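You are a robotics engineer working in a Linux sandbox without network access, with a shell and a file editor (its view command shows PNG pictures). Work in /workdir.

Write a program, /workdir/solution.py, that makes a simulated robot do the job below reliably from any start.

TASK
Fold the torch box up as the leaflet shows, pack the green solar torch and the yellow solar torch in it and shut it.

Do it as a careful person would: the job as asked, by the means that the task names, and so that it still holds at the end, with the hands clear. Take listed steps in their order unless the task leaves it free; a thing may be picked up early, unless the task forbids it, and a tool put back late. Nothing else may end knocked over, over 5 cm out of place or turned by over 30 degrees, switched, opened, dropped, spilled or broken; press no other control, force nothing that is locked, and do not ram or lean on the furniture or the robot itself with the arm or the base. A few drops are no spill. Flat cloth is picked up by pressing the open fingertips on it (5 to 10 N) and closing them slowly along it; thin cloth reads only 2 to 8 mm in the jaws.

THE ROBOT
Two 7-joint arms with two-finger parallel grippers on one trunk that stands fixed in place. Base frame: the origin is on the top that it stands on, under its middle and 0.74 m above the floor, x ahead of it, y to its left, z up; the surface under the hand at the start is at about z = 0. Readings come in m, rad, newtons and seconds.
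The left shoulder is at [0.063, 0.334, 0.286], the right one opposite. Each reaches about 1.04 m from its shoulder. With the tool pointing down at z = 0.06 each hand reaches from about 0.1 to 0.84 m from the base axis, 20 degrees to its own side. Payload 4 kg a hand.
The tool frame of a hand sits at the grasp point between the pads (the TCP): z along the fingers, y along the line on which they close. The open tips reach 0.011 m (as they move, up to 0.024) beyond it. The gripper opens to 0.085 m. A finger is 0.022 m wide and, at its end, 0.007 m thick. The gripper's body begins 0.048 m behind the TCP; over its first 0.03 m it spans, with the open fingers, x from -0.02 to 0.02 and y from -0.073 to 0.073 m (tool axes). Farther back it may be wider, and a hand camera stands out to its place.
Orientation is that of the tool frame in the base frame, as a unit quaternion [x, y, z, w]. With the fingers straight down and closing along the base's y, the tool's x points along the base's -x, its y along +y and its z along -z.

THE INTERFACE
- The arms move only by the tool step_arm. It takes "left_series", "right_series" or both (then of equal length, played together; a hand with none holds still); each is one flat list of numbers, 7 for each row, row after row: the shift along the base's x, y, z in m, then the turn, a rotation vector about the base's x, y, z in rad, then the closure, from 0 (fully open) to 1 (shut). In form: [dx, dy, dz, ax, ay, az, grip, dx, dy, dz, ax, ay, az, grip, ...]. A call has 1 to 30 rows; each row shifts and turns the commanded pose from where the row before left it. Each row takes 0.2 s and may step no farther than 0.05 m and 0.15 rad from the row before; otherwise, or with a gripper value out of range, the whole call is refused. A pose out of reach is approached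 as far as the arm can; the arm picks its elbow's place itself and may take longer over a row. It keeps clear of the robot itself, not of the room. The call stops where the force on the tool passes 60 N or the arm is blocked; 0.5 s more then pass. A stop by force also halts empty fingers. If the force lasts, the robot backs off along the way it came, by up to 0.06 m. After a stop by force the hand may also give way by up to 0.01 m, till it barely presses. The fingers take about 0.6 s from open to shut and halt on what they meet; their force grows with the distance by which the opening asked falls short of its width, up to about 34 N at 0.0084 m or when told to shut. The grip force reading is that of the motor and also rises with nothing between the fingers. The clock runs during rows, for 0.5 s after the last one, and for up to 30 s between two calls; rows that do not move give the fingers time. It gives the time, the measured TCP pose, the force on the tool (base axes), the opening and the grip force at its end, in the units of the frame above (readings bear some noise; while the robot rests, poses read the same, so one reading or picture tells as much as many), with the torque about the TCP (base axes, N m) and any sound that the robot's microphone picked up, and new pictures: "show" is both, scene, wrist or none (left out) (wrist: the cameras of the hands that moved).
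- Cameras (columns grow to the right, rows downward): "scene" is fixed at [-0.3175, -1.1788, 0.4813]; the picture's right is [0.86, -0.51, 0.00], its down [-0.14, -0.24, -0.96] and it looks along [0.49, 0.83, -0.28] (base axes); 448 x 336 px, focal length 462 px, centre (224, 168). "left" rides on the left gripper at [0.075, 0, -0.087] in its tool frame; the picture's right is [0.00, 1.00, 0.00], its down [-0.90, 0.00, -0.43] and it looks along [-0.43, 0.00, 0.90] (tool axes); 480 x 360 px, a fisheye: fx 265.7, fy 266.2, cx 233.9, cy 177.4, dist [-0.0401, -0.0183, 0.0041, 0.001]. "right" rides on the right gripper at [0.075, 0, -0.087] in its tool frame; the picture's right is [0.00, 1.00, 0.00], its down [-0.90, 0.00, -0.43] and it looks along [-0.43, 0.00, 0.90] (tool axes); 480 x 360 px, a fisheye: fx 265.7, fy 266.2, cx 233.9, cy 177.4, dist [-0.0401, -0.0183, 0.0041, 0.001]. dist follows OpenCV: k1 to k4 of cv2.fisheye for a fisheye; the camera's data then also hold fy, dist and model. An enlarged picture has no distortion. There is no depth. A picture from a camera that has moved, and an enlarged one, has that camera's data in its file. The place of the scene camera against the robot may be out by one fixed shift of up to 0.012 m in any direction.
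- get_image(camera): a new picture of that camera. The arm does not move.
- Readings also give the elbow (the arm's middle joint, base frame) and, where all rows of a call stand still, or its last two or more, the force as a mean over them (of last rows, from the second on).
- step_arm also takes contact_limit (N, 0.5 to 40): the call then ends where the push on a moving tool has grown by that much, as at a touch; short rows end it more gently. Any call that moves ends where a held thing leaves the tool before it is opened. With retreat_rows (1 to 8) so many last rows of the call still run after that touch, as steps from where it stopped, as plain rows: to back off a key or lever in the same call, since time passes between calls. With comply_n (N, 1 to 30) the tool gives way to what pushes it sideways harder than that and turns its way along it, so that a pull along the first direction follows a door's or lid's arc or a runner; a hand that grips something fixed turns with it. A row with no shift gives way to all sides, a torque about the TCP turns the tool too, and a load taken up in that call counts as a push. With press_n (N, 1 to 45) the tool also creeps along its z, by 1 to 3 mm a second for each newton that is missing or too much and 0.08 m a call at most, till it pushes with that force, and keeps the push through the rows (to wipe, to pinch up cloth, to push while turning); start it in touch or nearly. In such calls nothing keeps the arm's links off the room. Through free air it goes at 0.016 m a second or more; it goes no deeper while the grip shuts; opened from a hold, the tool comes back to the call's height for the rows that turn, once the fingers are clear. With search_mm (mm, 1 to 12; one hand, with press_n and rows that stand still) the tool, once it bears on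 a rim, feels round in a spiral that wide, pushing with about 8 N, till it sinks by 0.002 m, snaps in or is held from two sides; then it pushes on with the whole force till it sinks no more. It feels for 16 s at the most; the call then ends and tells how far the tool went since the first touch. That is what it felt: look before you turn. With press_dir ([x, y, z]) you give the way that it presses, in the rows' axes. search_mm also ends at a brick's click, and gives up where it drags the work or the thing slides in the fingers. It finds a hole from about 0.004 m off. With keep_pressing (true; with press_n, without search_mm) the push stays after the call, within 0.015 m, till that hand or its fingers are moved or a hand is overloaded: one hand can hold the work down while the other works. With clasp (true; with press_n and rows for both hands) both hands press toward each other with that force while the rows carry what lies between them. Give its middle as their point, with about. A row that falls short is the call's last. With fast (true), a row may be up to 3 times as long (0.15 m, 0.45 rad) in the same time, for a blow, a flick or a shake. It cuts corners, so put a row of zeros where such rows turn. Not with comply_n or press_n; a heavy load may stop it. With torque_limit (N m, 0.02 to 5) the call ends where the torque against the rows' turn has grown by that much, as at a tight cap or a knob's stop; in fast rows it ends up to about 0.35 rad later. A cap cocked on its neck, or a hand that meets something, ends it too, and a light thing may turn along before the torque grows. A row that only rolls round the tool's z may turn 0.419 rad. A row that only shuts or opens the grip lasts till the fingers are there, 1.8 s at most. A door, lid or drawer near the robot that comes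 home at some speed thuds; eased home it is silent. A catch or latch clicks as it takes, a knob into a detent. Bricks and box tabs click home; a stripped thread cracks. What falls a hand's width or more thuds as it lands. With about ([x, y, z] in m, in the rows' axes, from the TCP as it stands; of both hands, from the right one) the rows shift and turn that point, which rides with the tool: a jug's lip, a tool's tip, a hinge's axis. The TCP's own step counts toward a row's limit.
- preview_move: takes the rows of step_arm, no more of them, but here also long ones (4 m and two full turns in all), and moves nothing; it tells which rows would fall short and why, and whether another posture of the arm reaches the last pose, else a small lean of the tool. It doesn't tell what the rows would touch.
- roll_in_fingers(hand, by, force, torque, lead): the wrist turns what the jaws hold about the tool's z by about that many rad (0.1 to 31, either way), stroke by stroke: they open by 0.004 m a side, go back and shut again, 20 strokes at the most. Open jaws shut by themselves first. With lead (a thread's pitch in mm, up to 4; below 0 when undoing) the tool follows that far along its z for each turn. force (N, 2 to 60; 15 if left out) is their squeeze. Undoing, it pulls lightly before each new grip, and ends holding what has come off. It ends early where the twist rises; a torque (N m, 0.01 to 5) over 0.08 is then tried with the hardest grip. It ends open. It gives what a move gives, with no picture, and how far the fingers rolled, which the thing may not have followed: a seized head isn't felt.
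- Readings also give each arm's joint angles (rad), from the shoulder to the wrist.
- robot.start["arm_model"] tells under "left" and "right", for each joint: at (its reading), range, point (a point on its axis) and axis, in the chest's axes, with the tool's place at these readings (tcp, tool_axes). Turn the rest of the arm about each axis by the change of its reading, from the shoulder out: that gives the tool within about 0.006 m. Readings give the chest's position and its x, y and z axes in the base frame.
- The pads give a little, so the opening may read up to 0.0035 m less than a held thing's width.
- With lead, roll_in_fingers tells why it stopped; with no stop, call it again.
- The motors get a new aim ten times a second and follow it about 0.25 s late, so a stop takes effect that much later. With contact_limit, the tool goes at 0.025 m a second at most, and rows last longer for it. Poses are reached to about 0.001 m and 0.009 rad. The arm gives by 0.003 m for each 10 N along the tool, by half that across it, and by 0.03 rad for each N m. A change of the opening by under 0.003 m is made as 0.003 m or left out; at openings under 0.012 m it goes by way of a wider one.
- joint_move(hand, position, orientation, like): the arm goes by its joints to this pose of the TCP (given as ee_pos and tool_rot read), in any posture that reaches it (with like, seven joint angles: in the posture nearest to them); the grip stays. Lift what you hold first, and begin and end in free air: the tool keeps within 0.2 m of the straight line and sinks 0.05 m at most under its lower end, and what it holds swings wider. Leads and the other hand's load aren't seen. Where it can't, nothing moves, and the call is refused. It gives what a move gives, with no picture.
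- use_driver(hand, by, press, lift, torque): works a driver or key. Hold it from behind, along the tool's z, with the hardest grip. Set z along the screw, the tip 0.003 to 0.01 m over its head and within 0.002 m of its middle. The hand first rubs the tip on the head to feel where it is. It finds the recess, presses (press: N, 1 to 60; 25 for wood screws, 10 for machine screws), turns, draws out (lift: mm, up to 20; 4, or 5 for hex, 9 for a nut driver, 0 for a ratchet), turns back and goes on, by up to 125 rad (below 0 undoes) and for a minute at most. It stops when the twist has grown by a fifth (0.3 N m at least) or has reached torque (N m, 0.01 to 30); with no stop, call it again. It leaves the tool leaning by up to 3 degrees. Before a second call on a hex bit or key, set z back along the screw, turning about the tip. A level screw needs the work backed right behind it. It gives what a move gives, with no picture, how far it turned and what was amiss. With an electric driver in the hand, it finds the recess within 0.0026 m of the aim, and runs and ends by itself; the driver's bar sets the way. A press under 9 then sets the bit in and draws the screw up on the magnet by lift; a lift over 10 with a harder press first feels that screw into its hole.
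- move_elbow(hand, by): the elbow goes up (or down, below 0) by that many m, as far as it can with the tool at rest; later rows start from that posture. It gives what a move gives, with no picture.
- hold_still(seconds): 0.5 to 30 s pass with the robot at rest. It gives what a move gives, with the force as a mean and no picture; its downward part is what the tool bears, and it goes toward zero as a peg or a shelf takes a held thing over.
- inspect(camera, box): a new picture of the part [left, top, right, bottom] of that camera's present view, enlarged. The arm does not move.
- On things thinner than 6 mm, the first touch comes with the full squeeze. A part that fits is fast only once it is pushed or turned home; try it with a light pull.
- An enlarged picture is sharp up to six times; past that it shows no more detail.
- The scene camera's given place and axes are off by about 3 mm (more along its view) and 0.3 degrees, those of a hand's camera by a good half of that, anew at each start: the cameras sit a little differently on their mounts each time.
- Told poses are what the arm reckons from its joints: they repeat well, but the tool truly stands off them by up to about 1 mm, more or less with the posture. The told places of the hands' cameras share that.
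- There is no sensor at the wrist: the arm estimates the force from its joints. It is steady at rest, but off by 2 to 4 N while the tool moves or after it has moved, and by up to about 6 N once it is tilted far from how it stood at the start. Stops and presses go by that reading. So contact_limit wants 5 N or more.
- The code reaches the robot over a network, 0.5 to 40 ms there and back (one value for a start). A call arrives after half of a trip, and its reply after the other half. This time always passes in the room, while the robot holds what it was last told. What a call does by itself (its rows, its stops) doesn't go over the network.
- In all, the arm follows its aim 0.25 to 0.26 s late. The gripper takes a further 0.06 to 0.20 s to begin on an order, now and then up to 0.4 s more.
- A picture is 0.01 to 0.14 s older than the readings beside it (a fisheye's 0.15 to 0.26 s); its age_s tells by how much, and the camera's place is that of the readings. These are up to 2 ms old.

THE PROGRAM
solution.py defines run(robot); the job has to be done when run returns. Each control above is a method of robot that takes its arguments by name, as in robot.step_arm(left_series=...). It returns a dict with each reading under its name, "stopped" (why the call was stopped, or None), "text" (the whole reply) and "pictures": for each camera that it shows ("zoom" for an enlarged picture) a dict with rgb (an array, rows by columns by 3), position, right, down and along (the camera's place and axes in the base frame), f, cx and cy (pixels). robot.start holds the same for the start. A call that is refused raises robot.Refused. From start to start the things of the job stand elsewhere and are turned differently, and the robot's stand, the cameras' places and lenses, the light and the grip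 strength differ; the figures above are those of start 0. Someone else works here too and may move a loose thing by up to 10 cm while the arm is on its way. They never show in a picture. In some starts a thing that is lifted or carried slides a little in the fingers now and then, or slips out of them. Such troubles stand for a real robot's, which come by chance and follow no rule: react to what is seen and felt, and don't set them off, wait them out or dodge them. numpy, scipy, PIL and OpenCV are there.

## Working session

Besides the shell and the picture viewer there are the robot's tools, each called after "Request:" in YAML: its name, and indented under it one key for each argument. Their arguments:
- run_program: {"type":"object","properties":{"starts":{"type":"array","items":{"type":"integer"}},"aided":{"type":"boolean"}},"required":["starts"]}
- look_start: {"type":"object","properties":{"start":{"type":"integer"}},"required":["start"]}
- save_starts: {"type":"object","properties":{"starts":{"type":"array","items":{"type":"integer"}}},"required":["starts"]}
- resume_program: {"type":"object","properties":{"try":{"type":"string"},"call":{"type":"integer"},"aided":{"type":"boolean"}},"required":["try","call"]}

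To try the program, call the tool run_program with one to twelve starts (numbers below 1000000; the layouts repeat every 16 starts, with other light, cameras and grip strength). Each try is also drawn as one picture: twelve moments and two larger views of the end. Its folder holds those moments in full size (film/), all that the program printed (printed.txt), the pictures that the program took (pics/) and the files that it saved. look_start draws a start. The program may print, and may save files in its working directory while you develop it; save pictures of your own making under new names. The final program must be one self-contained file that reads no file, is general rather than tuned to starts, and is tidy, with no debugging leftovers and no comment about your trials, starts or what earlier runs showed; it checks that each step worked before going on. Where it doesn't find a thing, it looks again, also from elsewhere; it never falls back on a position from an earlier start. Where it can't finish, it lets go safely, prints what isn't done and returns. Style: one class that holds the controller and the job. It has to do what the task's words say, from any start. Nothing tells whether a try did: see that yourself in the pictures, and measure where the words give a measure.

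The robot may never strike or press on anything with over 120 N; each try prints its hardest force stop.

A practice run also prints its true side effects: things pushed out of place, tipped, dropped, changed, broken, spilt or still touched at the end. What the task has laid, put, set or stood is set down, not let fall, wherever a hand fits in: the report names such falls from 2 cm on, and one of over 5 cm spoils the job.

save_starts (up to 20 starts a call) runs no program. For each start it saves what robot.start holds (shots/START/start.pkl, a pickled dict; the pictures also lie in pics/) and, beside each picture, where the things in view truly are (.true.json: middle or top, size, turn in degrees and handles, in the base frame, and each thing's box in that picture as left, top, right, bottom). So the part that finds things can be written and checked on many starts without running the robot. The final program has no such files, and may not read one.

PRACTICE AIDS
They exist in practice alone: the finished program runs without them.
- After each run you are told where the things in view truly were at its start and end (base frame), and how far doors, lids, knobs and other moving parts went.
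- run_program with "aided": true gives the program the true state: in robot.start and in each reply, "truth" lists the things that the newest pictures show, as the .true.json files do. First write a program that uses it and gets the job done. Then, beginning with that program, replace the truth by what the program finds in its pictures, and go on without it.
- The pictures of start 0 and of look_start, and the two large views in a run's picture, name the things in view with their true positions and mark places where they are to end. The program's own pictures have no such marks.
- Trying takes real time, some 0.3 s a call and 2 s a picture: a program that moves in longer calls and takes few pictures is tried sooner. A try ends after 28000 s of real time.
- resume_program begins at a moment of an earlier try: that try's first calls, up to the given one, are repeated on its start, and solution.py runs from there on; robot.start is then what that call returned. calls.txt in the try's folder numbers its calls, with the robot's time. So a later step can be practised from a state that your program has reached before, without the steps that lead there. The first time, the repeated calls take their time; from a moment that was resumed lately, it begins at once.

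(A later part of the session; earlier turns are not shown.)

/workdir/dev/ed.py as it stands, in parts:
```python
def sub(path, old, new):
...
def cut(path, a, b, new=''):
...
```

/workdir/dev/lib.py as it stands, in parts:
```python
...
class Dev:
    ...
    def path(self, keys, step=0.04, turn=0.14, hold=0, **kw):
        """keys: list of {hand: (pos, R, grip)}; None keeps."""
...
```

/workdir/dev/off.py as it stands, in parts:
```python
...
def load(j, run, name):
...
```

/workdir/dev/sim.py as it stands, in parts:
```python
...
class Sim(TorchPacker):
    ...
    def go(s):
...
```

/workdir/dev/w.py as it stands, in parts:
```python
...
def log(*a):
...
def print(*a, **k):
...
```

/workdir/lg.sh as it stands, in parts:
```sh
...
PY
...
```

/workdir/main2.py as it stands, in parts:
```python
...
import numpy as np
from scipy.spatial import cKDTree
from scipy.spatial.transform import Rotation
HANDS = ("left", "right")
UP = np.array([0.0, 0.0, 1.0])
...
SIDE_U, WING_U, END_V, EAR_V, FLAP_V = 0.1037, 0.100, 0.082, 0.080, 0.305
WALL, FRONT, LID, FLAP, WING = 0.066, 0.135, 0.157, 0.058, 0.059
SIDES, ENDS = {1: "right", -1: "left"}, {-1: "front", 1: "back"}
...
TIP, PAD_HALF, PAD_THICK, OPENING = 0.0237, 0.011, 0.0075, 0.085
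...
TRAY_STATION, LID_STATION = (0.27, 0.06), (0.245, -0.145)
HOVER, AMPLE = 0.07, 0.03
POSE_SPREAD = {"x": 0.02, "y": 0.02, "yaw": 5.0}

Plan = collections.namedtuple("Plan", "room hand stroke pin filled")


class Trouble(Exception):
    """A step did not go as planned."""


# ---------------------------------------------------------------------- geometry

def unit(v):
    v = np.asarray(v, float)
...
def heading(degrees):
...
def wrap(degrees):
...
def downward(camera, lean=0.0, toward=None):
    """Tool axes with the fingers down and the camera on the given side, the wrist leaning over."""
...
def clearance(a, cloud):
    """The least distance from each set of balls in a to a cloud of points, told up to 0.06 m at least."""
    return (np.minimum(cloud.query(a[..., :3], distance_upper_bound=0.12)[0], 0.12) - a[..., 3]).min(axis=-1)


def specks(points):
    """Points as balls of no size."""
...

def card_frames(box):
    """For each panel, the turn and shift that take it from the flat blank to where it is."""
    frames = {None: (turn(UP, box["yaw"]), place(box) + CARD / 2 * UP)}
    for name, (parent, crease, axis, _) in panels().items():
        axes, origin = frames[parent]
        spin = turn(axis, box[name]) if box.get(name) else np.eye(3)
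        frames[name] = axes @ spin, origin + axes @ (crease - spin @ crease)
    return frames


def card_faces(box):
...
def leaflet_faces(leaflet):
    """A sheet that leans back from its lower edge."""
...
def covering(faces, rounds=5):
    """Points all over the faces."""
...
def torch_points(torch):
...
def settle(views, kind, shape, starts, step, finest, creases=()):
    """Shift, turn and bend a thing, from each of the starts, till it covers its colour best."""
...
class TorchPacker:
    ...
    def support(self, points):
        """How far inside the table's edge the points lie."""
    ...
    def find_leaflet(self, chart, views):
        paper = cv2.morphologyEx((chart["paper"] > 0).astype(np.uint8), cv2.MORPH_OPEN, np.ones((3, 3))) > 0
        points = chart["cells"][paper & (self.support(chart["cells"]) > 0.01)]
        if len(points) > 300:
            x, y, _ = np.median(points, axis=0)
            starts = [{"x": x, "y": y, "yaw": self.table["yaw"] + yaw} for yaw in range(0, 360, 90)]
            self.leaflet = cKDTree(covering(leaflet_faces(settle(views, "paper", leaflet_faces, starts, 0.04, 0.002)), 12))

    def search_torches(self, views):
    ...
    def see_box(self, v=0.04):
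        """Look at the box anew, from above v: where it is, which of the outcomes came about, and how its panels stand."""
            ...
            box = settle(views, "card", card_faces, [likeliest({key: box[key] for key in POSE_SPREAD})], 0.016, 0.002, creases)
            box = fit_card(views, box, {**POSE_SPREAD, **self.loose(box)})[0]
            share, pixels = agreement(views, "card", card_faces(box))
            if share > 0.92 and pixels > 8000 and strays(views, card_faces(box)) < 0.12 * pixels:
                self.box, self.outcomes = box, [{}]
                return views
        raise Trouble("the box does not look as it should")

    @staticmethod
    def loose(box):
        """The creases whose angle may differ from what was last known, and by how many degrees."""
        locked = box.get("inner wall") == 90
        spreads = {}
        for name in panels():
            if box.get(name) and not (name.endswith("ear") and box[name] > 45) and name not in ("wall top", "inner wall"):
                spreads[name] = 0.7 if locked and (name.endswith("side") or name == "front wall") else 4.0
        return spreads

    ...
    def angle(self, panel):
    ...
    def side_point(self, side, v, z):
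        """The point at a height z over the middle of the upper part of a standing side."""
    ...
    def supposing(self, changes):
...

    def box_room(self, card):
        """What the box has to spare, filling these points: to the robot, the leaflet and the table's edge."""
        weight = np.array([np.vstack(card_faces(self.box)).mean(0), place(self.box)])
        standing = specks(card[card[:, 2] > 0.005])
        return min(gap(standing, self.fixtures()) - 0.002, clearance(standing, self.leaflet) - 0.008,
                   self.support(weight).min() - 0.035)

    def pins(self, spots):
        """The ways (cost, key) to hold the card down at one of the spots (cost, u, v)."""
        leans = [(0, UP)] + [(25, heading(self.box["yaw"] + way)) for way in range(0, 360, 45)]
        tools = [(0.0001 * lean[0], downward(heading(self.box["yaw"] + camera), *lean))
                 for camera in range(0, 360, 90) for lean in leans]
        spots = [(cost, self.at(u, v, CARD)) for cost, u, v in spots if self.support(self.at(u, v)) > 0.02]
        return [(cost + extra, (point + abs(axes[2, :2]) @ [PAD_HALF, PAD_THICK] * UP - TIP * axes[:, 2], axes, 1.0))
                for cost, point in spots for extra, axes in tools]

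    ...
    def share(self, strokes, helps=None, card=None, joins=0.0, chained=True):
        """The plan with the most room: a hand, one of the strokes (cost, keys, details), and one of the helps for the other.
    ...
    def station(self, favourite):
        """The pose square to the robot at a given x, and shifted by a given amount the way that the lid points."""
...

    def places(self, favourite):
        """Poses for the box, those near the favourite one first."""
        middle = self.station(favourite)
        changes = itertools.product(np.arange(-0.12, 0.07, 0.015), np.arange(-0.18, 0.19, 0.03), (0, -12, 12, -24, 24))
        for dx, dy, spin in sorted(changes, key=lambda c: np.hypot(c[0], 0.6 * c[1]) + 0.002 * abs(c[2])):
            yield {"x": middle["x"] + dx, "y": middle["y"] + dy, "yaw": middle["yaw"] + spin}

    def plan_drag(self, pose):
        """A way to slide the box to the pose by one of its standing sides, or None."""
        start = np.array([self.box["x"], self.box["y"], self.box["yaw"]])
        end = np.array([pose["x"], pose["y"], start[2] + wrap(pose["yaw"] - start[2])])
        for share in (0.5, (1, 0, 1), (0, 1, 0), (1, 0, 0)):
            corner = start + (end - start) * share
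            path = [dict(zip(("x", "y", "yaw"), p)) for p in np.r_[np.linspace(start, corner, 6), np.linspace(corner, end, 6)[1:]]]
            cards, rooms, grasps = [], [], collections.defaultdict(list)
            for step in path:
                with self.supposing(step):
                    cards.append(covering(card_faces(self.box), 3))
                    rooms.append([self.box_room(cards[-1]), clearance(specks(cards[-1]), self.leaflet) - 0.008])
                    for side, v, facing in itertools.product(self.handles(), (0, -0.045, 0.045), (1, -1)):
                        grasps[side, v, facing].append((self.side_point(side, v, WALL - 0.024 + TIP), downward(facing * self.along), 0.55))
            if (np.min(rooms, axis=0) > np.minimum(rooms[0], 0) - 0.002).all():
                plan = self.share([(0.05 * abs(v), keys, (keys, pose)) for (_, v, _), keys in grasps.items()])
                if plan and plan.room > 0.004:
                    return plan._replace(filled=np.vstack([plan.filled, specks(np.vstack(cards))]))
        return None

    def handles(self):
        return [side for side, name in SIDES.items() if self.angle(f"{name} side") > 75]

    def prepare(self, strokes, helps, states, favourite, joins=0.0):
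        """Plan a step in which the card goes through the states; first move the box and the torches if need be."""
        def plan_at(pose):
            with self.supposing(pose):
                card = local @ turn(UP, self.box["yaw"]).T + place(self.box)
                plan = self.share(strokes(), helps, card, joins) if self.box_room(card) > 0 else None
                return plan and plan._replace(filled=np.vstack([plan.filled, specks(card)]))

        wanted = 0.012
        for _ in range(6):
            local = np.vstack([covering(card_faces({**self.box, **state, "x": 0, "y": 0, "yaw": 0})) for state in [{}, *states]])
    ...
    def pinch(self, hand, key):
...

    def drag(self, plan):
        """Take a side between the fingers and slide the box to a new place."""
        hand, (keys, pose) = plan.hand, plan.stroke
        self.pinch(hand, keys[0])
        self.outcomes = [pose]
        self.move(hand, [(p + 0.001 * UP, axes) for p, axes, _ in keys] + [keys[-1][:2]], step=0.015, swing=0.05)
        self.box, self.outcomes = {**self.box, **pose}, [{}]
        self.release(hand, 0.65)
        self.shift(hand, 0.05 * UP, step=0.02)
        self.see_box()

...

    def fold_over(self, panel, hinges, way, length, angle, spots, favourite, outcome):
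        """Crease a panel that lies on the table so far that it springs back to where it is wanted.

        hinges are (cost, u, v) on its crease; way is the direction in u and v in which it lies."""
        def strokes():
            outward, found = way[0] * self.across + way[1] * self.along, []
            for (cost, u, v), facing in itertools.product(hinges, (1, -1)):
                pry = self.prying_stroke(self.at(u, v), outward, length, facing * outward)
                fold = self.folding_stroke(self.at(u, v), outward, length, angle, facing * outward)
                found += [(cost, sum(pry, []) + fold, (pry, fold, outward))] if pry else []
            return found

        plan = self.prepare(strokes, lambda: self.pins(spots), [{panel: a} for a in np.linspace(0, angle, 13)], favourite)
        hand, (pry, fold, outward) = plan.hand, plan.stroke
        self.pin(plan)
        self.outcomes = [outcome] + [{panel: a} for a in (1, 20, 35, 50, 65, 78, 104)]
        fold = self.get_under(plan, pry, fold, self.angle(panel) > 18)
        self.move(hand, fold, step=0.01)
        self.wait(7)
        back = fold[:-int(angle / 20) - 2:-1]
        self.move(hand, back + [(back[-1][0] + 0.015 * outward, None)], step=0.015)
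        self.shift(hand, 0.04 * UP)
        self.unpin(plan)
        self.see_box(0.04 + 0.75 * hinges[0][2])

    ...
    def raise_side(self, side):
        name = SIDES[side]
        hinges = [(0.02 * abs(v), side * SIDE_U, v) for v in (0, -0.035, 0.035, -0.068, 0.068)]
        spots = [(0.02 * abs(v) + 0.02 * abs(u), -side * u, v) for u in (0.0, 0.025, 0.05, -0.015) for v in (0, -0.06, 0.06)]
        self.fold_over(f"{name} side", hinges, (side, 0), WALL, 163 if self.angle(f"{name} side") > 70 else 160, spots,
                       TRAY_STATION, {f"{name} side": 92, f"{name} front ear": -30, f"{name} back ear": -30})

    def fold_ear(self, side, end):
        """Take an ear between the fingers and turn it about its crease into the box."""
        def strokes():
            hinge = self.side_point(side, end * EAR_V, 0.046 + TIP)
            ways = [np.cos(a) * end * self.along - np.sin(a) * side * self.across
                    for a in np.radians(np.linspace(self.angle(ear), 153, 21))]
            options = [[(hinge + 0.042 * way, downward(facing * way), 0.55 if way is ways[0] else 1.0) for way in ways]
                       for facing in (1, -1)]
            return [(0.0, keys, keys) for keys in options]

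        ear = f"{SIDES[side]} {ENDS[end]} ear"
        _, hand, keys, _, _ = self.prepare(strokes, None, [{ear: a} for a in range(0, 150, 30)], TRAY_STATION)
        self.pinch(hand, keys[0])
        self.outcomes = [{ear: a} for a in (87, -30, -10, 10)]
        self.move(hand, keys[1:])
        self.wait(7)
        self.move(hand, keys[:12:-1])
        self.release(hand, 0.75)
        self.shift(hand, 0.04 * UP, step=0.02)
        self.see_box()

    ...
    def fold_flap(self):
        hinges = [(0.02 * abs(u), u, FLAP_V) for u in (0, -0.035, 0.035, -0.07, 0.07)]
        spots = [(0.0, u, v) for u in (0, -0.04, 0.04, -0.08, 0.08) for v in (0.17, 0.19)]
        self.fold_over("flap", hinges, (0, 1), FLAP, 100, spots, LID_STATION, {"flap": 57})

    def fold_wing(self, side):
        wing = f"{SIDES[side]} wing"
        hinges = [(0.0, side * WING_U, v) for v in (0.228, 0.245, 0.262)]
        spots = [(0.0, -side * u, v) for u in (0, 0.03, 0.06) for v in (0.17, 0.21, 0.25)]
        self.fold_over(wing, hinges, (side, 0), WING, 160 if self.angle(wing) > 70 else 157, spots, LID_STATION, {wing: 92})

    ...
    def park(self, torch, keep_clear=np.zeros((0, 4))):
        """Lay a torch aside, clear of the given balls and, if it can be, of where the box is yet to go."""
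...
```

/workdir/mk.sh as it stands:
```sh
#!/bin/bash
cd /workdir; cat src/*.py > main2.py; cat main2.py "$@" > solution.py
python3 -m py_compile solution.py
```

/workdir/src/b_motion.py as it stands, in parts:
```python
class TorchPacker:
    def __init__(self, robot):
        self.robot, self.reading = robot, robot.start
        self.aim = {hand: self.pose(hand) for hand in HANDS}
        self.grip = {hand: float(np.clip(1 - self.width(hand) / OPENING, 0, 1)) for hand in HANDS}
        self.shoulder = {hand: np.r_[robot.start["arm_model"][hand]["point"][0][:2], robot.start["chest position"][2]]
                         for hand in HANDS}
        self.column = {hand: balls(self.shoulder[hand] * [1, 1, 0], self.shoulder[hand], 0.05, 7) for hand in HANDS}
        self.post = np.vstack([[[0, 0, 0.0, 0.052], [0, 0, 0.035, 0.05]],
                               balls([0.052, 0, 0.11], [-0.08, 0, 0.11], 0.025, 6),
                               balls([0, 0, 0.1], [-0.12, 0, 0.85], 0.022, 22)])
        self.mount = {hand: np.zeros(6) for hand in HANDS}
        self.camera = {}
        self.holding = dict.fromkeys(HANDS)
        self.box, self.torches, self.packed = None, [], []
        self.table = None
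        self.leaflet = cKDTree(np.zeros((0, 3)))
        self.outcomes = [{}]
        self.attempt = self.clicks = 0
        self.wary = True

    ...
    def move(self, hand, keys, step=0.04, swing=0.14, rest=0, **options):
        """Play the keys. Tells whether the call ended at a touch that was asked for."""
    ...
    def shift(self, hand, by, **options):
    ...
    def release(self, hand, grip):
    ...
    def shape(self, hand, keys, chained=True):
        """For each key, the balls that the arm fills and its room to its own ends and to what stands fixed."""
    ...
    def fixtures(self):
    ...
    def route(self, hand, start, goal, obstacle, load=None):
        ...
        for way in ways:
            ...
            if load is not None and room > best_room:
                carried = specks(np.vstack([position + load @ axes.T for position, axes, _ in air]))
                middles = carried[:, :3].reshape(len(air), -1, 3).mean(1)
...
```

View /workdir/runs/065_start101/film.png

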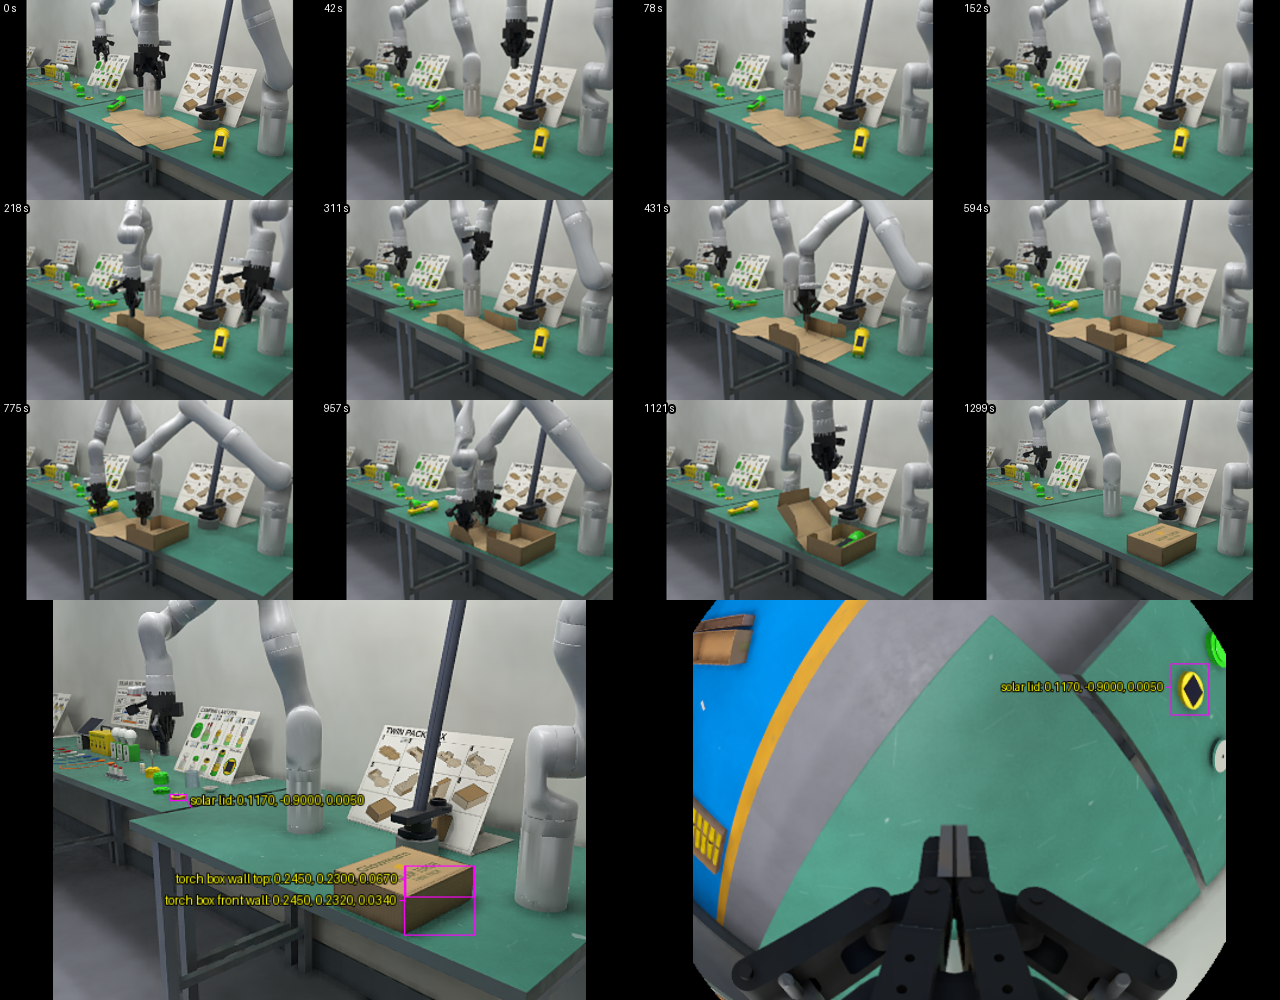

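```bash
cd /workdir && ./lg.sh 065 | grep -v survey; ls runs/065_start101 runs/065_start101/film
```

```text
== 065_start101
  ok: 43:r30/F23 115:l21/F19 151:r30/F3 187:l30/F3 215:l30/F3 281:r28/F3 307:l25/F25 350:r30/F14 387:r30/F14 418:l24/F18 472:r17/F15 507:/F6 535:/F4
  #599 see1 (0.246,0.150,-179.9) bw=90/None lid=92/None flap=88/None ag 0.982 st 0.000 F3
560-599 shut the lid: l23 tries 1 t=1289
!! The box is folded, packed and shut.
== 065_start114
  ok: 43:r30/F18 112:l30/F20 209:r30/F3 233:l30/F3 261:l30/F3 276:r21/F3 319:l25/F24 359:r30/F15 386:r30/F14 417:l30/F24 476:r19/F16 511:/F3 538:/F3
  #607 see1 (0.245,0.147,-179.4) bw=89/None lid=92/None flap=88/None ag 0.979 st 0.000 F3
570-607 shut the lid: l21 tries 1 t=1306
!! The box is folded, packed and shut.
== 065_start131
  #51 grasp right w=42.1 [ 0.223 -0.36   0.029] None
  #62 see1 (0.167,-0.126,4.4)  ag 0.977 st 0.000 F7
   [78] pin 10N lean 25
   [94] pry -0.1/-1.7 1.4 2.7 3.0 2.9 3.2 3.5 3.4
!! While trying to raise the right side: the finger does not feel the edge of the card.
  #113 see1 (0.156,-0.129,5.9)  ag 0.979 st 0.000 F11
  #130 torches [array([ 0.233,  0.314, 10.5  ]), array([   0.315,   -0.465, -135.   ])] []
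   [162] pry 3.1/-1.8 2.1 2.9 4.4 5.0
  #179 see1 (0.156,-0.130,6.0) rs=93/None rfe=-30/None rbe=-30/None ag 0.978 st 0.000 F18
43-179 raise the right side: r30 tries 2 t=372
  ok: 179:r30/F22 254:l30/F3 279:r26/F3 305:r30/F3 320:l24/F3 356:r24/F21 400:l25/F16
   [447] pry 3.0/-1.5 3.1 4.6 4.5
!! While trying to crease the right wing: the right hand was short of its aim.
  #470 see1 (0.264,0.068,4.5) rw=93/None ag 0.979 st 0.000 F19
  #487 torches [array([ 0.521,  0.184, 90.   ]), array([   0.317,   -0.464, -135.   ])] []
428-487 crease the right wing: l22 tries 2 t=1047
  ok: 487:r29/F19 540:l19/F18 578:/F3 599:/F5
  #656 see1 (0.245,-0.143,0.3) bw=90/None lid=88/None flap=88/None ag 0.986 st 0.000 F3
630-656 shut the lid: r22 tries 1 t=1424
!! The box is folded, packed and shut.
== 065_start142
  ok: 44:l29/F25 116:r27/F20 203:l30/F4 227:r28/F5 308:r18/F3 337:l22/F3 376:r22/F22 435:l30/F16 460:l30/F14 492:r24/F25 560:l19/F16 597:/F4 625:/F2
  #675 see1 (0.234,-0.151,0.4) bw=87/None lid=88/None flap=88/None ag 0.976 st 0.000 F4
650-675 shut the lid: r25 tries 1 t=1429
!! The box is folded, packed and shut.
runs/065_start101:
calls.txt
film
film.png
log.txt
pics
printed.txt
solution.py
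state_115.pkl
state_151.pkl
state_187.pkl
state_215.pkl
state_281.pkl
state_307.pkl
state_350.pkl
state_387.pkl
state_418.pkl
state_43.pkl
state_472.pkl
state_507.pkl
state_535.pkl
state_560.pkl

runs/065_start101/film:
00_0s.png
01_42s.png
02_78s.png
03_152s.png
04_218s.png
05_311s.png
06_431s.png
07_594s.png
08_775s.png
09_957s.png
10_1121s.png
11_1299s.png
```

```bash
cd /workdir && cp -r src /workdir/dev/src_v2 && cat dev/sim.py dev/map8.py dev/ed.py; cat runs/*start8*/log.txt | head -20; ls -d runs/*start8* runs/*start24* runs/*start40* 2>/dev/null
```

```text
"""kinematic dry run of the whole job: python3 dev/sim.py 0 1 2 ..."""
import pickle, sys, time
sys.path.insert(0,'/workdir')
import main2 as M
from main2 import *
np.set_printoptions(precision=3, suppress=True, linewidth=200)
M.settle=lambda views,kind,shape,starts,*a: dict(starts[0])
M.agreement=lambda *a:(1,1e5); M.overlap=M.strays=lambda *a:0; M.fit_card=lambda v,b,*a:(b,None)
W=pickle.load(open('/workdir/dev/worlds.pkl','rb'))
class Sim(TorchPacker):
    verbose=0
    def __init__(s,n,change=None):
        class R: start=pickle.load(open(f'/workdir/shots/{n}/start.pkl','rb'))
        super().__init__(R); s.reading=dict(s.reading); w=pickle.loads(pickle.dumps(W[n])); s.log=[]; s.t=0; s.low=1; s.n=n
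        for h in HANDS:
            p=R.start['pictures'][h]; pos,ax=s.pose(h)
            s.camera[h]=dict(position=(p['position']-pos)@ax,axes=ax.T@np.column_stack([p['right'],p['down'],p['along']]),centre=np.array([p['cx'],p['cy']]),focal=np.array([p['f'],p['fy']]),dist=list(p['dist']))
            s.put(h,*s.home(h)); s.aim[h]=s.pose(h); s.grip[h]=1.0
        s.box,s.torches=w['box'],w['torches']
        if w['leaflet']: s.leaflet=cKDTree(covering(leaflet_faces(w['leaflet']),12)); s.table=dict(x=0.29,y={0:-0.147,14:-0.048}.get(n,-0.08),yaw=0)
        else: s.table=dict(x=w['x'][1]+0.008-0.349,y=s.box['y']-0.06,yaw=0)
        if not w['leaflet']: s.leaflet=cKDTree(covering(leaflet_faces(dict(x=s.table['x']-0.09,y=s.table['y']-0.03,yaw=90)),12))
        if change: change(s)
    def put(s,h,p,a,g):
        s.reading.update({h+'_ee_pos':p,h+'_tool_rot':Rotation.from_matrix(a).as_quat(),h+'_grip_width':max((1-g)*OPENING,0.04*isinstance(s.holding[h],tuple)),h+'_elbow':s.posture(h,p,a)[0],h+'_ft_force':[0,0,15],h+'_joint angles':[0]*7})
    def call(s,name,**a):
        if name=='step_arm':
            for h in HANDS:
                for r in np.reshape(a.get(h+'_series',[]),(-1,7)):
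                    assert np.linalg.norm(r[:3])<=0.05 and np.linalg.norm(r[3:6])<=0.15
                    p,ax=s.pose(h); k=(p+r[:3],Rotation.from_rotvec(r[3:6]).as_matrix()@ax,r[6]); s.put(h,*k); s.t+=0.2
                    f,sl=s.shape(h,[k]); s.low=min(s.low,sl[0],gap(f[0],s.standing(other(h))))
            s.t+=0.5
        return dict(stopped=None,text='')
    def view(s,h): return dict(hand=h,axes=s.pose(h)[1]@s.camera[h]['axes'])
    def see_torches(s): pass
    def pin(s,plan,*a): h=other(plan.hand); s.approach(h,plan.pin,1.0); s.lower(h,plan.pin[:2])
    def pry_up(s,h,approach,lift,release):
        s.travel(h,approach[0][0]+0.01*UP,*approach[0][1:]); s.move(h,approach+lift+release); return np.zeros(3)
    def drag(s,plan): super().drag(plan); s.log.append('DRAG(%.3f,%.3f,%.0f)'%(s.box['x'],s.box['y'],wrap(s.box['yaw'])))
    def carry(s,t,plan,fl): super().carry(t,plan,fl); s.log.append('%s%s(%.2f,%.2f)l%d'%('PACK' if fl else 'PARK',plan.hand[0],t['x'],t['y'],plan.stroke[1]))
    def prepare(s,*a,**k):
        p=super().prepare(*a,**k); s.log.append('%s%.0f'%(p.hand[0].upper(),p.room*1000)); return p
    def go(s):
        t=time.time()
        try:
            for st in s.steps():
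                t0=time.time(); s.low=1
                st[2]() 
                if s.low<0.003: s.log.append('LOW%.0f'%(s.low*1000))
                if time.time()-t0>15: s.log.append('[%.0fs]'%(time.time()-t0))
        except Trouble as e: s.log.append('TROUBLE %s: %s'%(st[0],e))
        print(s.n,' '.join(s.log),'| sim %.0f s cpu %.0f s'%(s.t,time.time()-t),flush=True)
if __name__=='__main__':
    for n in sys.argv[1:]: Sim(int(n)).go()
exec(open('/workdir/dev/sim.py').read().split("if __name__")[0])
class Got(Exception): pass
SU=lambda s:{f'{SIDES[s]} side':92,f'{SIDES[s]} front ear':-30,f'{SIDES[s]} back ear':-30}
EARS={f'{a} {b} ear':87 for a in SIDES.values() for b in ENDS.values()}
TRAY={**SU(1),**SU(-1),**EARS,'front wall':90,'wall top':90,'inner wall':90}
def make():
    j=Sim(8); j.table=dict(x=-0.14,y=0.094,yaw=0); j.leaflet=cKDTree(covering(leaflet_faces(dict(x=-0.176,y=0.094,yaw=90)),12)); j.torches=[]; return j
def spec(j,name):
    W_=lambda s:{f'{SIDES[s]} wing':92}; B={**SU(1),**SU(-1)}
    folds,fn={'L1':({},lambda:j.raise_side(-1)),'R2':(SU(-1),lambda:j.raise_side(1)),
      'eLb':(B,lambda:j.fold_ear(-1,1)),'eRb':({**B,'left back ear':87},lambda:j.fold_ear(1,1)),'eLf':({**B,'left back ear':87,'right back ear':87},lambda:j.fold_ear(-1,-1)),'eRf':({**B,**EARS,'right front ear':-30},lambda:j.fold_ear(1,-1)),
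      'front':({**B,**EARS},j.roll_front_wall),'flap':(TRAY,j.fold_flap),'wL':({**TRAY,'flap':57},lambda:j.fold_wing(-1)),'wR':({**TRAY,'flap':57,**W_(-1)},lambda:j.fold_wing(1)),
      'back':({**TRAY,'flap':57,**W_(1),**W_(-1)},j.raise_back_wall),'shut':({**TRAY,'flap':57,**W_(1),**W_(-1),'back wall':35,'lid':7},j.shut_lid)}[name]
    j.box={**{k:j.box[k] for k in ('x','y','yaw')},**folds}
    def grab(*a,**k): j.args=(*a,k.get('joins',0.0)); raise Got
    j.prepare=grab
    try: fn()
    except Got: pass
    del j.prepare
    return j.args
def scan(name,xs=np.arange(-0.02,0.27,0.02),ys=np.arange(-0.3,0.37,0.03),yaws=range(0,360,15)):
    j=make(); strokes,helps,states,fav,joins=spec(j,name); t=time.time()
    local=np.vstack([covering(card_faces({**j.box,**st,'x':0,'y':0,'yaw':0})) for st in [{},*states]]); local=local[np.unique((local/0.008).round(),axis=0,return_index=True)[1]]
    flat=local[local[:,2]<0.005]; res={}; n=0
    for yaw in yaws:
        for x in xs:
            for y in ys:
                with j.supposing(dict(x=x,y=y,yaw=yaw)):
                    if j.support(place(j.box))<-0.06: continue
                    card=local@turn(UP,yaw).T+place(j.box)
                    if j.box_room(card)<=-0.0 or clearance(specks(card[::3]),j.leaflet)<0.006: continue
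                    n+=1; p=j.share(strokes(),helps,card,joins)
                    if p: res[round(x,3),round(y,3),yaw]=p.room,p.hand
    pickle.dump(res,open(f'/tmp/map_{name}.pkl','wb'))
    out=[]
    for yaw in yaws:
        r=[(v[0],k,v[1]) for k,v in res.items() if k[2]==yaw]
        if r: b=max(r); out.append('%d:%s%.0f(%.2f,%.2f)n%d'%(yaw,b[2][0],b[0]*1000,b[1][0],b[1][1],len(r)))
    print(name,n,'%.0fs'%(time.time()-t),' '.join(out),flush=True)
if __name__=='__main__':
    for name in sys.argv[1:]: scan(name)
def sub(path, old, new):
    s = open(path).read(); assert s.count(old) == 1, (path, old, s.count(old)); open(path, 'w').write(s.replace(old, new))
def cut(path, a, b, new=''):
    s = open(path).read(); i = s.index(a); j = s.index(b, i); open(path, 'w').write(s[:i] + new + s[j:])
A, B, C, D, E = (f'/workdir/src/{n}.py' for n in ('a_head', 'b_motion', 'c_look', 'd_plan', 'e_steps'))
runs/043_start8
runs/064_start8cat: 'runs/*start8*/log.txt': No such file or directory
```

```bash
cd /workdir && cat > /tmp/p1.py <<'EOF'
from ed import *
sub(A, '''POSE_SPREAD = {"x": 0.02, "y": 0.02, "yaw": 5.0}
''', '''POSE_SPREAD = {"x": 0.02, "y": 0.02, "yaw": 5.0}
# The grid on which drags round corners are sought, and how many of its steps a new grasp is worth.
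GRID, REGRASP = np.array([0.02, 0.025, 12.0]), 12
''')
sub(A, '''class Trouble(Exception):
    """A step did not go as planned."""
''', '''class Trouble(Exception):
    """A step did not go as planned."""


class Cramped(Trouble):
    """There is no room for a step."""
''')
sub(A, "from scipy.spatial import cKDTree", "from scipy.ndimage import minimum_filter\nfrom scipy.spatial import cKDTree")
sub(A, '''- a[..., 3]).min(axis=-1)
''', '''- a[..., 3]).min(axis=-1, initial=0.12)
''')
sub(A, '''def card_frames(box):''', '''def pose_of(thing):
    return np.array([thing[key] for key in POSE_SPREAD])


def posed(pose):
    return {"x": pose[0], "y": pose[1], "yaw": wrap(pose[2])}


def spins(poses):
    return Rotation.from_euler("z", poses[:, 2:], degrees=True).as_matrix()


def carried(points, poses):
    """For each pose (x, y, yaw) of a thing, where the points lie that are given for it at the origin."""
    return points @ spins(poses).transpose(0, 2, 1) + poses[:, None] * [1, 1, 0]


def grid_steps(poses, pose):
    """By how many steps of the grid the poses differ from one pose, in x, y and yaw."""
    return abs(np.column_stack([poses[:, :2] - pose[:2], wrap(poses[:, 2] - pose[2])])) / GRID


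def card_frames(box):''')
sub(B, '''        self.leaflet = cKDTree(np.zeros((0, 3)))
''', '''        self.leaflet, self.footprint = cKDTree(np.zeros((0, 3))), np.zeros((0, 4))
''')
sub(C, '''            self.leaflet = cKDTree(covering(leaflet_faces(settle(views, "paper", leaflet_faces, starts, 0.04, 0.002)), 12))
''', '''            faces = leaflet_faces(settle(views, "paper", leaflet_faces, starts, 0.04, 0.002))
            self.leaflet, self.footprint = cKDTree(covering(faces, 12)), specks(faces[0][::2] * [1, 1, 0])
''')
cut(D, "    def box_room(self, card):", "    def pins(self", '''    def swept(self, states=()):
        """The points that the card fills as it is and in the given states, for the box at the origin."""
        card = np.vstack([covering(card_faces({**self.box, **state, **posed(np.zeros(3))})) for state in [{}, *states]])
        return card[np.unique((card / 0.006).round(), axis=0, return_index=True)[1]]

    def box_rooms(self, poses, card):
        """For each pose, what the card has to spare to the robot, to the leaflet and to tipping off the table."""
        def room(obstacle, points):
            local = (obstacle[:, :3] - poses[:, None] * [1, 1, 0]) @ spins(poses)
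            return clearance(np.dstack([local, 0 * local[..., 0] + obstacle[:, 3]]), cKDTree(points))

        weight = np.array([np.vstack(card_faces({**self.box, **posed(np.zeros(3))})).mean(0), np.zeros(3)])
        return np.column_stack([room(self.fixtures(), card[card[:, 2] > 0.005]) - 0.002,
                                room(self.footprint, card * [1, 1, 0]) - 0.01,
                                self.support(carried(weight, poses)).min(1) - 0.035])

    def passable(self, poses):
        """Which of the poses the box can be slid through: those with room, or with as much as it has now."""
        rooms = self.box_rooms(np.vstack([pose_of(self.box), poses]), self.swept())
        return (rooms[1:] > np.minimum(rooms[0], 0) - 0.002).all(1)

''')
s = open(D).read()
i = s.index("    def places(self, favourite):")
open(D, 'w').write(s[:i] + '''    def places(self, favourite):
        """Poses for the box, first those that are near the favourite one and need little turning."""
        changes = np.mgrid[-0.3:0.07:0.015, -0.42:0.43:0.03, -180:180:12].reshape(3, -1).T
        poses = pose_of(self.station(favourite)) + changes
        return poses[np.argsort(np.hypot(changes[:, 0], 0.6 * changes[:, 1]) + 0.002 * np.minimum(abs(changes[:, 2]), 36)
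                                + 0.0005 * abs(wrap(poses[:, 2] - self.box["yaw"])))]

    def handles(self):
        """The ways to take a standing side, clear of the head of a packed torch: the side, v and the camera's way."""
        return [(side, v, facing) for side, v, facing in itertools.product(SIDES, (0, -0.045, 0.045), (1, -1))
                if self.angle(f"{SIDES[side]} side") > 45
                and not any(abs(v - lying) < 0.042 and side * heading(spin)[0] > 0 for lying, spin in self.packed)]

    @staticmethod
    def dragging_stroke(handle, poses):
        side, v, facing = handle
        points = carried(np.array([[side * SIDE_U, v, WALL - 0.024 + TIP]]), poses)[:, 0]
        return [(point, axes, 0.55) for point, axes in zip(points, spins(poses) @ downward(np.array([0, facing, 0])))]

    def plan_drag(self, poses):
        """A way to slide the box through the poses by one of its standing sides, or None."""
        strokes = [(0.05 * abs(handle[1]), self.dragging_stroke(handle, poses), (handle, poses)) for handle in self.handles()]
        plan = self.share(strokes) if self.passable(poses).all() else None
        if plan and plan.room > 0.004:
            return plan._replace(filled=np.vstack([plan.filled, specks(np.vstack(carried(self.swept()[::2], poses)))]))
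        return None

    def drag_map(self):
        """A grid of poses round that of the box, and for each hand and handle the least effort of dragging it there."""
        cells = np.mgrid[-14:15, -18:19, -15:15]
        poses = pose_of(self.box) + GRID * cells.reshape(3, -1).T
        passable = (poses[:, 0] < 0.42) & (abs(poses[:, 1]) < 0.4)
        passable[passable] = self.passable(poses[passable])
        free = np.tile(passable, (2 * len(self.handles()), 1))
        for row, (hand, handle) in zip(free, itertools.product(HANDS, self.handles())):
            row[passable] = self.shape(hand, self.dragging_stroke(handle, poses[passable]), chained=False)[1] > 0.008
        free = free.reshape(-1, *cells[0].shape)
        efforts, before = np.where(free & ~cells.any(0), 0, np.inf), None
        while not np.array_equal(efforts, before):
            stepped = minimum_filter(efforts, (1, 3, 3, 3), mode=("nearest", "nearest", "nearest", "wrap")) + 1
            efforts, before = np.where(free, np.minimum(np.minimum(efforts, stepped), efforts.min(0) + REGRASP), np.inf), efforts
        return poses, efforts.reshape(len(efforts), -1)

    def detour(self, goal, poses, efforts):
        """The legs, each a row of poses, along which a drag map leads to the goal; none if it does not."""
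        def cheapest(effort, beside):
            effort = effort + 0.01 * np.linalg.norm(grid_steps(poses, pose_of(self.box)), axis=1)
            return np.where(grid_steps(poses, beside).max(1) < 1.01, effort, np.inf)

        ends = cheapest(efforts.min(0) + 2 * grid_steps(poses, goal).max(1), goal)
        if np.isinf(ends.min()):
            return []
        cell = ends.argmin()
        way, legs = efforts[:, cell].argmin(), [[poses[cell], goal]]
        while efforts[way, cell] > 0:
            if efforts[way, cell] == efforts[:, cell].min() + REGRASP:
                way = efforts[:, cell].argmin()
                legs.insert(0, [poses[cell]])
            cell = cheapest(efforts[way], poses[cell]).argmin()
            legs[0].insert(0, poses[cell])
        return [np.array(leg) for leg in legs]

    def plan_drags(self, goal, drag_map):
        """One straight drag to the goal, or else several round what is in the way; none if neither will do."""
        here = pose_of(self.box)
        drags = [self.plan_drag(np.linspace(here, [*goal[:2], here[2] + wrap(goal[2] - here[2])], 14))]
        if not all(drags):
            drags = [self.plan_drag(leg) for leg in self.detour(goal, *drag_map())]
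        return drags if all(drags) else []

    def prepare(self, strokes, helps, states, favourite, joins=0.0):
        """Plan a step in which the card goes through the states; first move the box and the torches if need be."""
        def plans_at(poses):
            for pose in poses[(self.box_rooms(poses, card[card[:, 2] > 0.005]) > 0).all(1)]:
                with self.supposing(posed(pose)):
                    points = carried(card, pose[None])[0]
                    found = self.share(strokes(), helps, points, joins)
                if found:
                    yield found._replace(filled=np.vstack([found.filled, specks(points)])), pose

        wanted = 0.012
        for _ in range(6):
            card, drags, drag_map = self.swept(states), [], functools.cache(self.drag_map)
            plan, _ = next(plans_at(pose_of(self.box)[None]), (None, None))
            if self.handles() and not (plan and plan.room > wanted):
                for option, pose in itertools.islice(plans_at(self.places(favourite)), 25):
                    if option.room > (plan.room if plan else 0) + 0.003 and (way := self.plan_drags(pose, drag_map)):
                        plan, drags = option, way
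                        if plan.room > 0.016:
                            break
            if plan is None:
                raise Cramped("there is no place where the hands can do this")
            filled = np.vstack([part.filled for part in (plan, *drags)])
            filled = filled[filled[:, 2] - filled[:, 3] < 0.08]
            blocking = [torch for torch in self.torches if clearance(filled, cKDTree(torch_points(torch))) < 0.012]
            if not blocking and not drags:
                return plan
            for torch in blocking:
                self.park(torch, filled)
            for drag in drags:
                if grid_steps(drag.stroke[1][:1], pose_of(self.box)).max() < 0.75:
                    self.drag(drag.hand, *drag.stroke)
                    wanted = 0.003
        raise Trouble("the box does not stay where it is put")
''')
cut(E, "    def drag(self, plan):", "    @staticmethod\n    def leading", '''    def drag(self, hand, handle, poses):
        """Take a side between the fingers and slide the box through the poses."""
        (side, v, facing), keys = handle, self.dragging_stroke(handle, poses)
        self.pinch(hand, (self.side_point(side, v, keys[0][0][2]), downward(facing * self.along)))
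        self.outcomes = [posed(poses[-1])]
        self.move(hand, [(p + 0.001 * UP, axes) for p, axes, _ in keys] + [keys[-1][:2]], step=0.015, swing=0.05)
        self.box, self.outcomes = {**self.box, **posed(poses[-1])}, [{}]
        self.release(hand, 0.65)
        self.shift(hand, 0.05 * UP, step=0.02)
        self.see_box()

''')
cut(E, '''        self.fold_over(f"{name} side", hinges''', "    def fold_ear", '''        fold = functools.partial(self.fold_over, f"{name} side", hinges, (side, 0), WALL, spots, TRAY_STATION)
        try:
            fold(163 if self.angle(f"{name} side") > 70 else 160, {f"{name} side": 92, f"{name} front ear": -30, f"{name} back ear": -30})
        except Cramped:
            if self.handles():
                raise
            fold(100, {f"{name} side": 57})

''')
sub(E, "def fold_over(self, panel, hinges, way, length, angle, spots, favourite, outcome):", "def fold_over(self, panel, hinges, way, length, spots, favourite, angle, outcome):")
sub(E, 'FLAP, 100, spots, LID_STATION, {"flap": 57})', 'FLAP, spots, LID_STATION, 100, {"flap": 57})')
sub(E, 'WING, 160 if self.angle(wing) > 70 else 157, spots, LID_STATION, {wing: 92})', 'WING, spots, LID_STATION, 160 if self.angle(wing) > 70 else 157, {wing: 92})')
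sub(E, '''                carried = specks''', 'XX') if False else None
s = open(B).read().replace("carried", "borne"); open(B, 'w').write(s)
EOF
PYTHONPATH=dev python3 /tmp/p1.py && grep -n "borne" src/b_motion.py; python3 - <<'EOF'
import pickle, json, glob, numpy as np
W=pickle.load(open('/workdir/dev/worlds.pkl','rb'))
for n,w in W.items() if isinstance(W,dict) else enumerate(W):
    print(n,{k:round(v,3) for k,v in w['box'].items()},[tuple(round(t[k],2) for k in ('x','y','yaw')) for t in w['torches']],w['leaflet'] and {k:round(v,3) for k,v in w['leaflet'].items()})
EOF
grep -h survey runs/06*/log.txt runs/05[5-9]*/log.txt | sed 's/torches.*leaflet/L/; s/err([^)]*) tilt [A-Za-z0-9.]*//' | sort -k3 | awk '!s[substr($3,1,5) substr($3,8,5)]++' | cut -c1-140
```

```text
185:                borne = specks(np.vstack([position + load @ axes.T for position, axes, _ in air]))
186:                middles = borne[:, :3].reshape(len(air), -1, 3).mean(1)
188:                room = min(room, gap(borne, np.vstack([obstacle, self.fixtures()])) + 0.01,
189:                           clearance(borne, things), clearance(borne, self.leaflet),
0 {'x': 0.174, 'y': -0.157, 'yaw': 10.0} [(0.27, 0.23, -23.0), (0.26, -0.46, 18.0)] {'x': np.float64(0.396), 'y': np.float64(-0.087), 'yaw': -85.0}
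1 {'x': 0.193, 'y': -0.121, 'yaw': -166.0} [(0.12, -0.63, 212.0), (0.21, 0.14, 158.0)] None
2 {'x': 0.216, 'y': -0.157, 'yaw': -179.0} [(0.16, -0.54, 165.0), (0.18, 0.19, 163.0)] None
3 {'x': 0.167, 'y': -0.128, 'yaw': 5.0} [(0.23, 0.31, 10.0), (0.24, -0.36, 15.0)] {'x': np.float64(0.398), 'y': np.float64(-0.145), 'yaw': -97.0}
4 {'x': 0.114, 'y': 0.154, 'yaw': 173.0} [(0.24, -0.26, 187.0), (0.21, 0.52, 154.0)] None
5 {'x': 0.208, 'y': -0.145, 'yaw': 168.0} [(0.12, -0.58, 209.0), (0.18, 0.19, 209.0)] None
6 {'x': 0.193, 'y': -0.043, 'yaw': 166.0} [(0.21, -0.57, 165.0), (0.07, 0.2, 189.0)] None
7 {'x': 0.097, 'y': -0.155, 'yaw': -177.0} [(0.19, -0.62, 152.0), (0.03, 0.17, 185.0)] None
8 {'x': 0.0, 'y': 0.175, 'yaw': 172.0} [(0.05, -0.22, 190.0), (0.04, 0.49, 140.0)] None
9 {'x': 0.267, 'y': -0.111, 'yaw': 180.0} [(0.15, -0.59, 208.0), (0.23, 0.12, 198.0)] None
10 {'x': 0.202, 'y': -0.167, 'yaw': 164.0} [(0.17, -0.56, 156.0), (0.2, 0.17, 154.0)] None
11 {'x': 0.215, 'y': -0.152, 'yaw': 159.0} [(0.23, -0.55, 190.0), (0.18, 0.19, 202.0)] None
12 {'x': 0.244, 'y': -0.089, 'yaw': 166.0} [(0.25, -0.55, 210.0), (0.24, 0.2, 176.0)] None
13 {'x': 0.256, 'y': -0.193, 'yaw': 161.0} [(0.2, -0.54, 190.0), (0.17, 0.2, 169.0)] None
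14 {'x': 0.096, 'y': -0.156, 'yaw': 0.0} [(0.23, 0.36, 14.0), (0.27, -0.43, -33.0)] {'x': np.float64(0.379), 'y': np.float64(-0.02), 'yaw': -98.0}
15 {'x': 0.222, 'y': -0.085, 'yaw': -167.0} [(0.15, -0.55, 208.0), (0.28, 0.18, 155.0)] None
#37 survey (0.095,-0.155,-177.4)  table [-0.04  -0.202  0.   ] L [-0.074 -0.484 -0.162 -0.074]
#43 survey (0.114,0.154,173.0)  table [0.013 0.145 0.   ] L [-0.097  0.02  -0.126  0.438]
#43 survey (0.168,-0.127,4.4)  table [ 0.293 -0.05   0.   ] L [ 0.43   0.065  0.371 -0.351]
#37 survey (0.175,-0.158,10.6)  table [ 0.293 -0.15   0.   ] L [ 0.382  0.122  0.412 -0.297]
#43 survey (0.194,-0.121,-165.3)  table [ 0.012 -0.202  0.   ] L [-0.028 -0.481 -0.13  -0.073]
#37 survey (0.200,-0.167,164.0)  table [ 0.06  -0.202  0.   ] L [-0.021 -0.516 -0.087 -0.101]
#43 survey (0.208,-0.144,167.5)  table [ 0.013 -0.15   0.   ] L [-0.1   -0.32  -0.079  0.099]
#37 survey (0.214,-0.153,158.4)  table [ 0.06  -0.202  0.   ] L [-0.048 -0.486 -0.018 -0.068]
#37 survey (0.221,-0.085,-167.2)  table [ 0.06  -0.197  0.   ] L [-0.032 -0.505 -0.032 -0.085]
#37 survey (0.246,-0.090,166.2)  table [ 0.064 -0.202  0.   ] L [-0.05  -0.498 -0.014 -0.08 ]
#37 survey (0.256,-0.192,160.9)  table [ 0.06  -0.197  0.   ] L [-0.012 -0.511 -0.027 -0.092]
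#37 survey (0.267,-0.112,-180.3)  table [ 0.06  -0.202  0.   ] L [-0.06  -0.462 -0.06  -0.042]
```

```bash
cd /workdir && python3 - <<'EOF'
import sys; sys.path.insert(0,'dev')
from ed import *
S='/workdir/dev/sim.py'
cut(S, "        if w['leaflet']: s.leaflet", "        if change", '''        tab={0:(0.293,-0.15),3:(0.293,-0.05),14:(0.293,-0.05),7:(-0.04,-0.2),4:(0.013,0.145),1:(0.012,-0.2),5:(0.013,-0.15),2:(0.013,-0.2),6:(0.013,-0.15),8:(-0.14,0.094)}.get(n,(0.06,-0.2))
        s.table=dict(x=tab[0],y=tab[1],yaw=0)
        s.set_leaflet(w['leaflet'] or (dict(x=-0.176,y=0.094,yaw=90) if n==8 else dict(x=s.table['x']-0.1,y=s.table['y']-0.06,yaw=90)))
''')
sub(S, "    def put(s,h", '''    def set_leaflet(s,l):
        f=leaflet_faces(l); s.leaflet=cKDTree(covering(f,12)); s.footprint=specks(f[0][::2]*[1,1,0])
    def put(s,h''')
sub(S, "def drag(s,plan): super().drag(plan); s.log.append('DRAG(", "def drag(s,h,*a): super().drag(h,*a); s.log.append('DRAG'+h[0]+'(")
sub(S, "                st[2]() \n", "                st[2]()\n                if not st[1]() and 'side' in st[0]: st[2]()\n                if s.verbose: print(st[0],s.log,'%.0fs'%(time.time()-t0),flush=True); s.log=[]\n")
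sub(S, "    for n in sys.argv[1:]: Sim(int(n)).go()", "    Sim.verbose='v' in sys.argv\n    for n in sys.argv[1:]:\n        if n!='v': Sim(int(n)).go()")
EOF
./mk.sh dev/w.py; export OMP_NUM_THREADS=1 OPENBLAS_NUM_THREADS=1; (timeout 550 python3 dev/sim.py 0 7 14 4 > /tmp/s1.txt 2>&1 &) ; timeout 550 python3 dev/sim.py 8 v 2>&1 | tail -30; cat /tmp/s1.txt
```

```text
raise the left side ['R30', 'PARKl(0.16,0.58)l-30', 'DRAGr(0.165,-0.060,-180)', 'R30'] 19s
raise the right side ['[19s]', 'DRAGl(0.125,-0.185,-24)', 'DRAGl(0.165,-0.060,48)', 'L30'] 15s
fold the left back ear in ['PARKl(-0.00,0.60)l30', 'DRAGl(0.165,0.060,12)', 'R15'] 17s
fold the right back ear in ['[17s]', 'DRAGl(0.165,0.030,0)', 'L30'] 4s
fold the left front ear in ['DRAGr(0.165,0.150,48)', 'R22'] 12s
fold the right front ear in ['R30'] 1s
roll the front wall into its slots ['L19'] 4s
crease the flap ['DRAGr(0.155,-0.175,12)', 'R18'] 8s
crease the left wing ['DRAGl(0.140,-0.145,-12)', 'R25'] 3s
crease the right wing ['L29'] 1s
raise the back wall ['DRAGl(0.100,-0.145,-84)', 'DRAGl(0.125,-0.175,-132)', 'R19'] 29s
pack the first torch ['[29s]', 'PACKl(0.11,-0.16)l0'] 3s
pack the second torch ['PACKl(0.16,-0.20)l0'] 3s
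shut the lid ['DRAGl(0.125,-0.155,-132)', 'R6'] 57s
8 LOW-2 [57s] | sim 1035 s cpu 176 s
0 R29 PARKl(0.54,0.26)l15 DRAGl(0.240,0.060,0) R30 L30 DRAGr(0.255,0.030,0) R30 R19 L30 DRAGr(0.255,0.060,0) R20 L30 L30 DRAGl(0.245,-0.145,0) R28 L16 PACKl(0.24,-0.16)l0 PACKr(0.24,-0.10)l15 R21 | sim 690 s cpu 32 s
7 L26 DRAGl(0.270,-0.060,-180) L25 R30 L19 L30 R24 L23 R30 R30 DRAGl(0.245,0.145,-180) L28 R16 PACKr(0.24,0.16)l0 PACKr(0.24,0.10)l0 L21 | sim 631 s cpu 26 s
14 PARKr(0.32,-0.44)l15 L28 PARKl(0.50,0.42)l30 DRAGl(0.225,0.060,0) R29 L30 DRAGl(0.210,0.030,0) R21 R30 DRAGl(0.240,0.030,0) L23 DRAGl(0.255,0.090,0) R23 L30 L30 DRAGl(0.230,-0.145,0) R26 L19 PACKl(0.23,-0.16)l0 PACKr(0.23,-0.10)l0 R23 | sim 736 s cpu 62 s
4 L26 PARKl(0.22,0.66)l0 DRAGr(0.270,-0.060,-180) L30 R30 L19 L30 R24 L23 R30 R30 DRAGl(0.245,0.145,-180) L28 R16 PACKl(0.24,0.16)l15 PACKl(0.24,0.10)l-15 L21 | sim 641 s cpu 30 s
```

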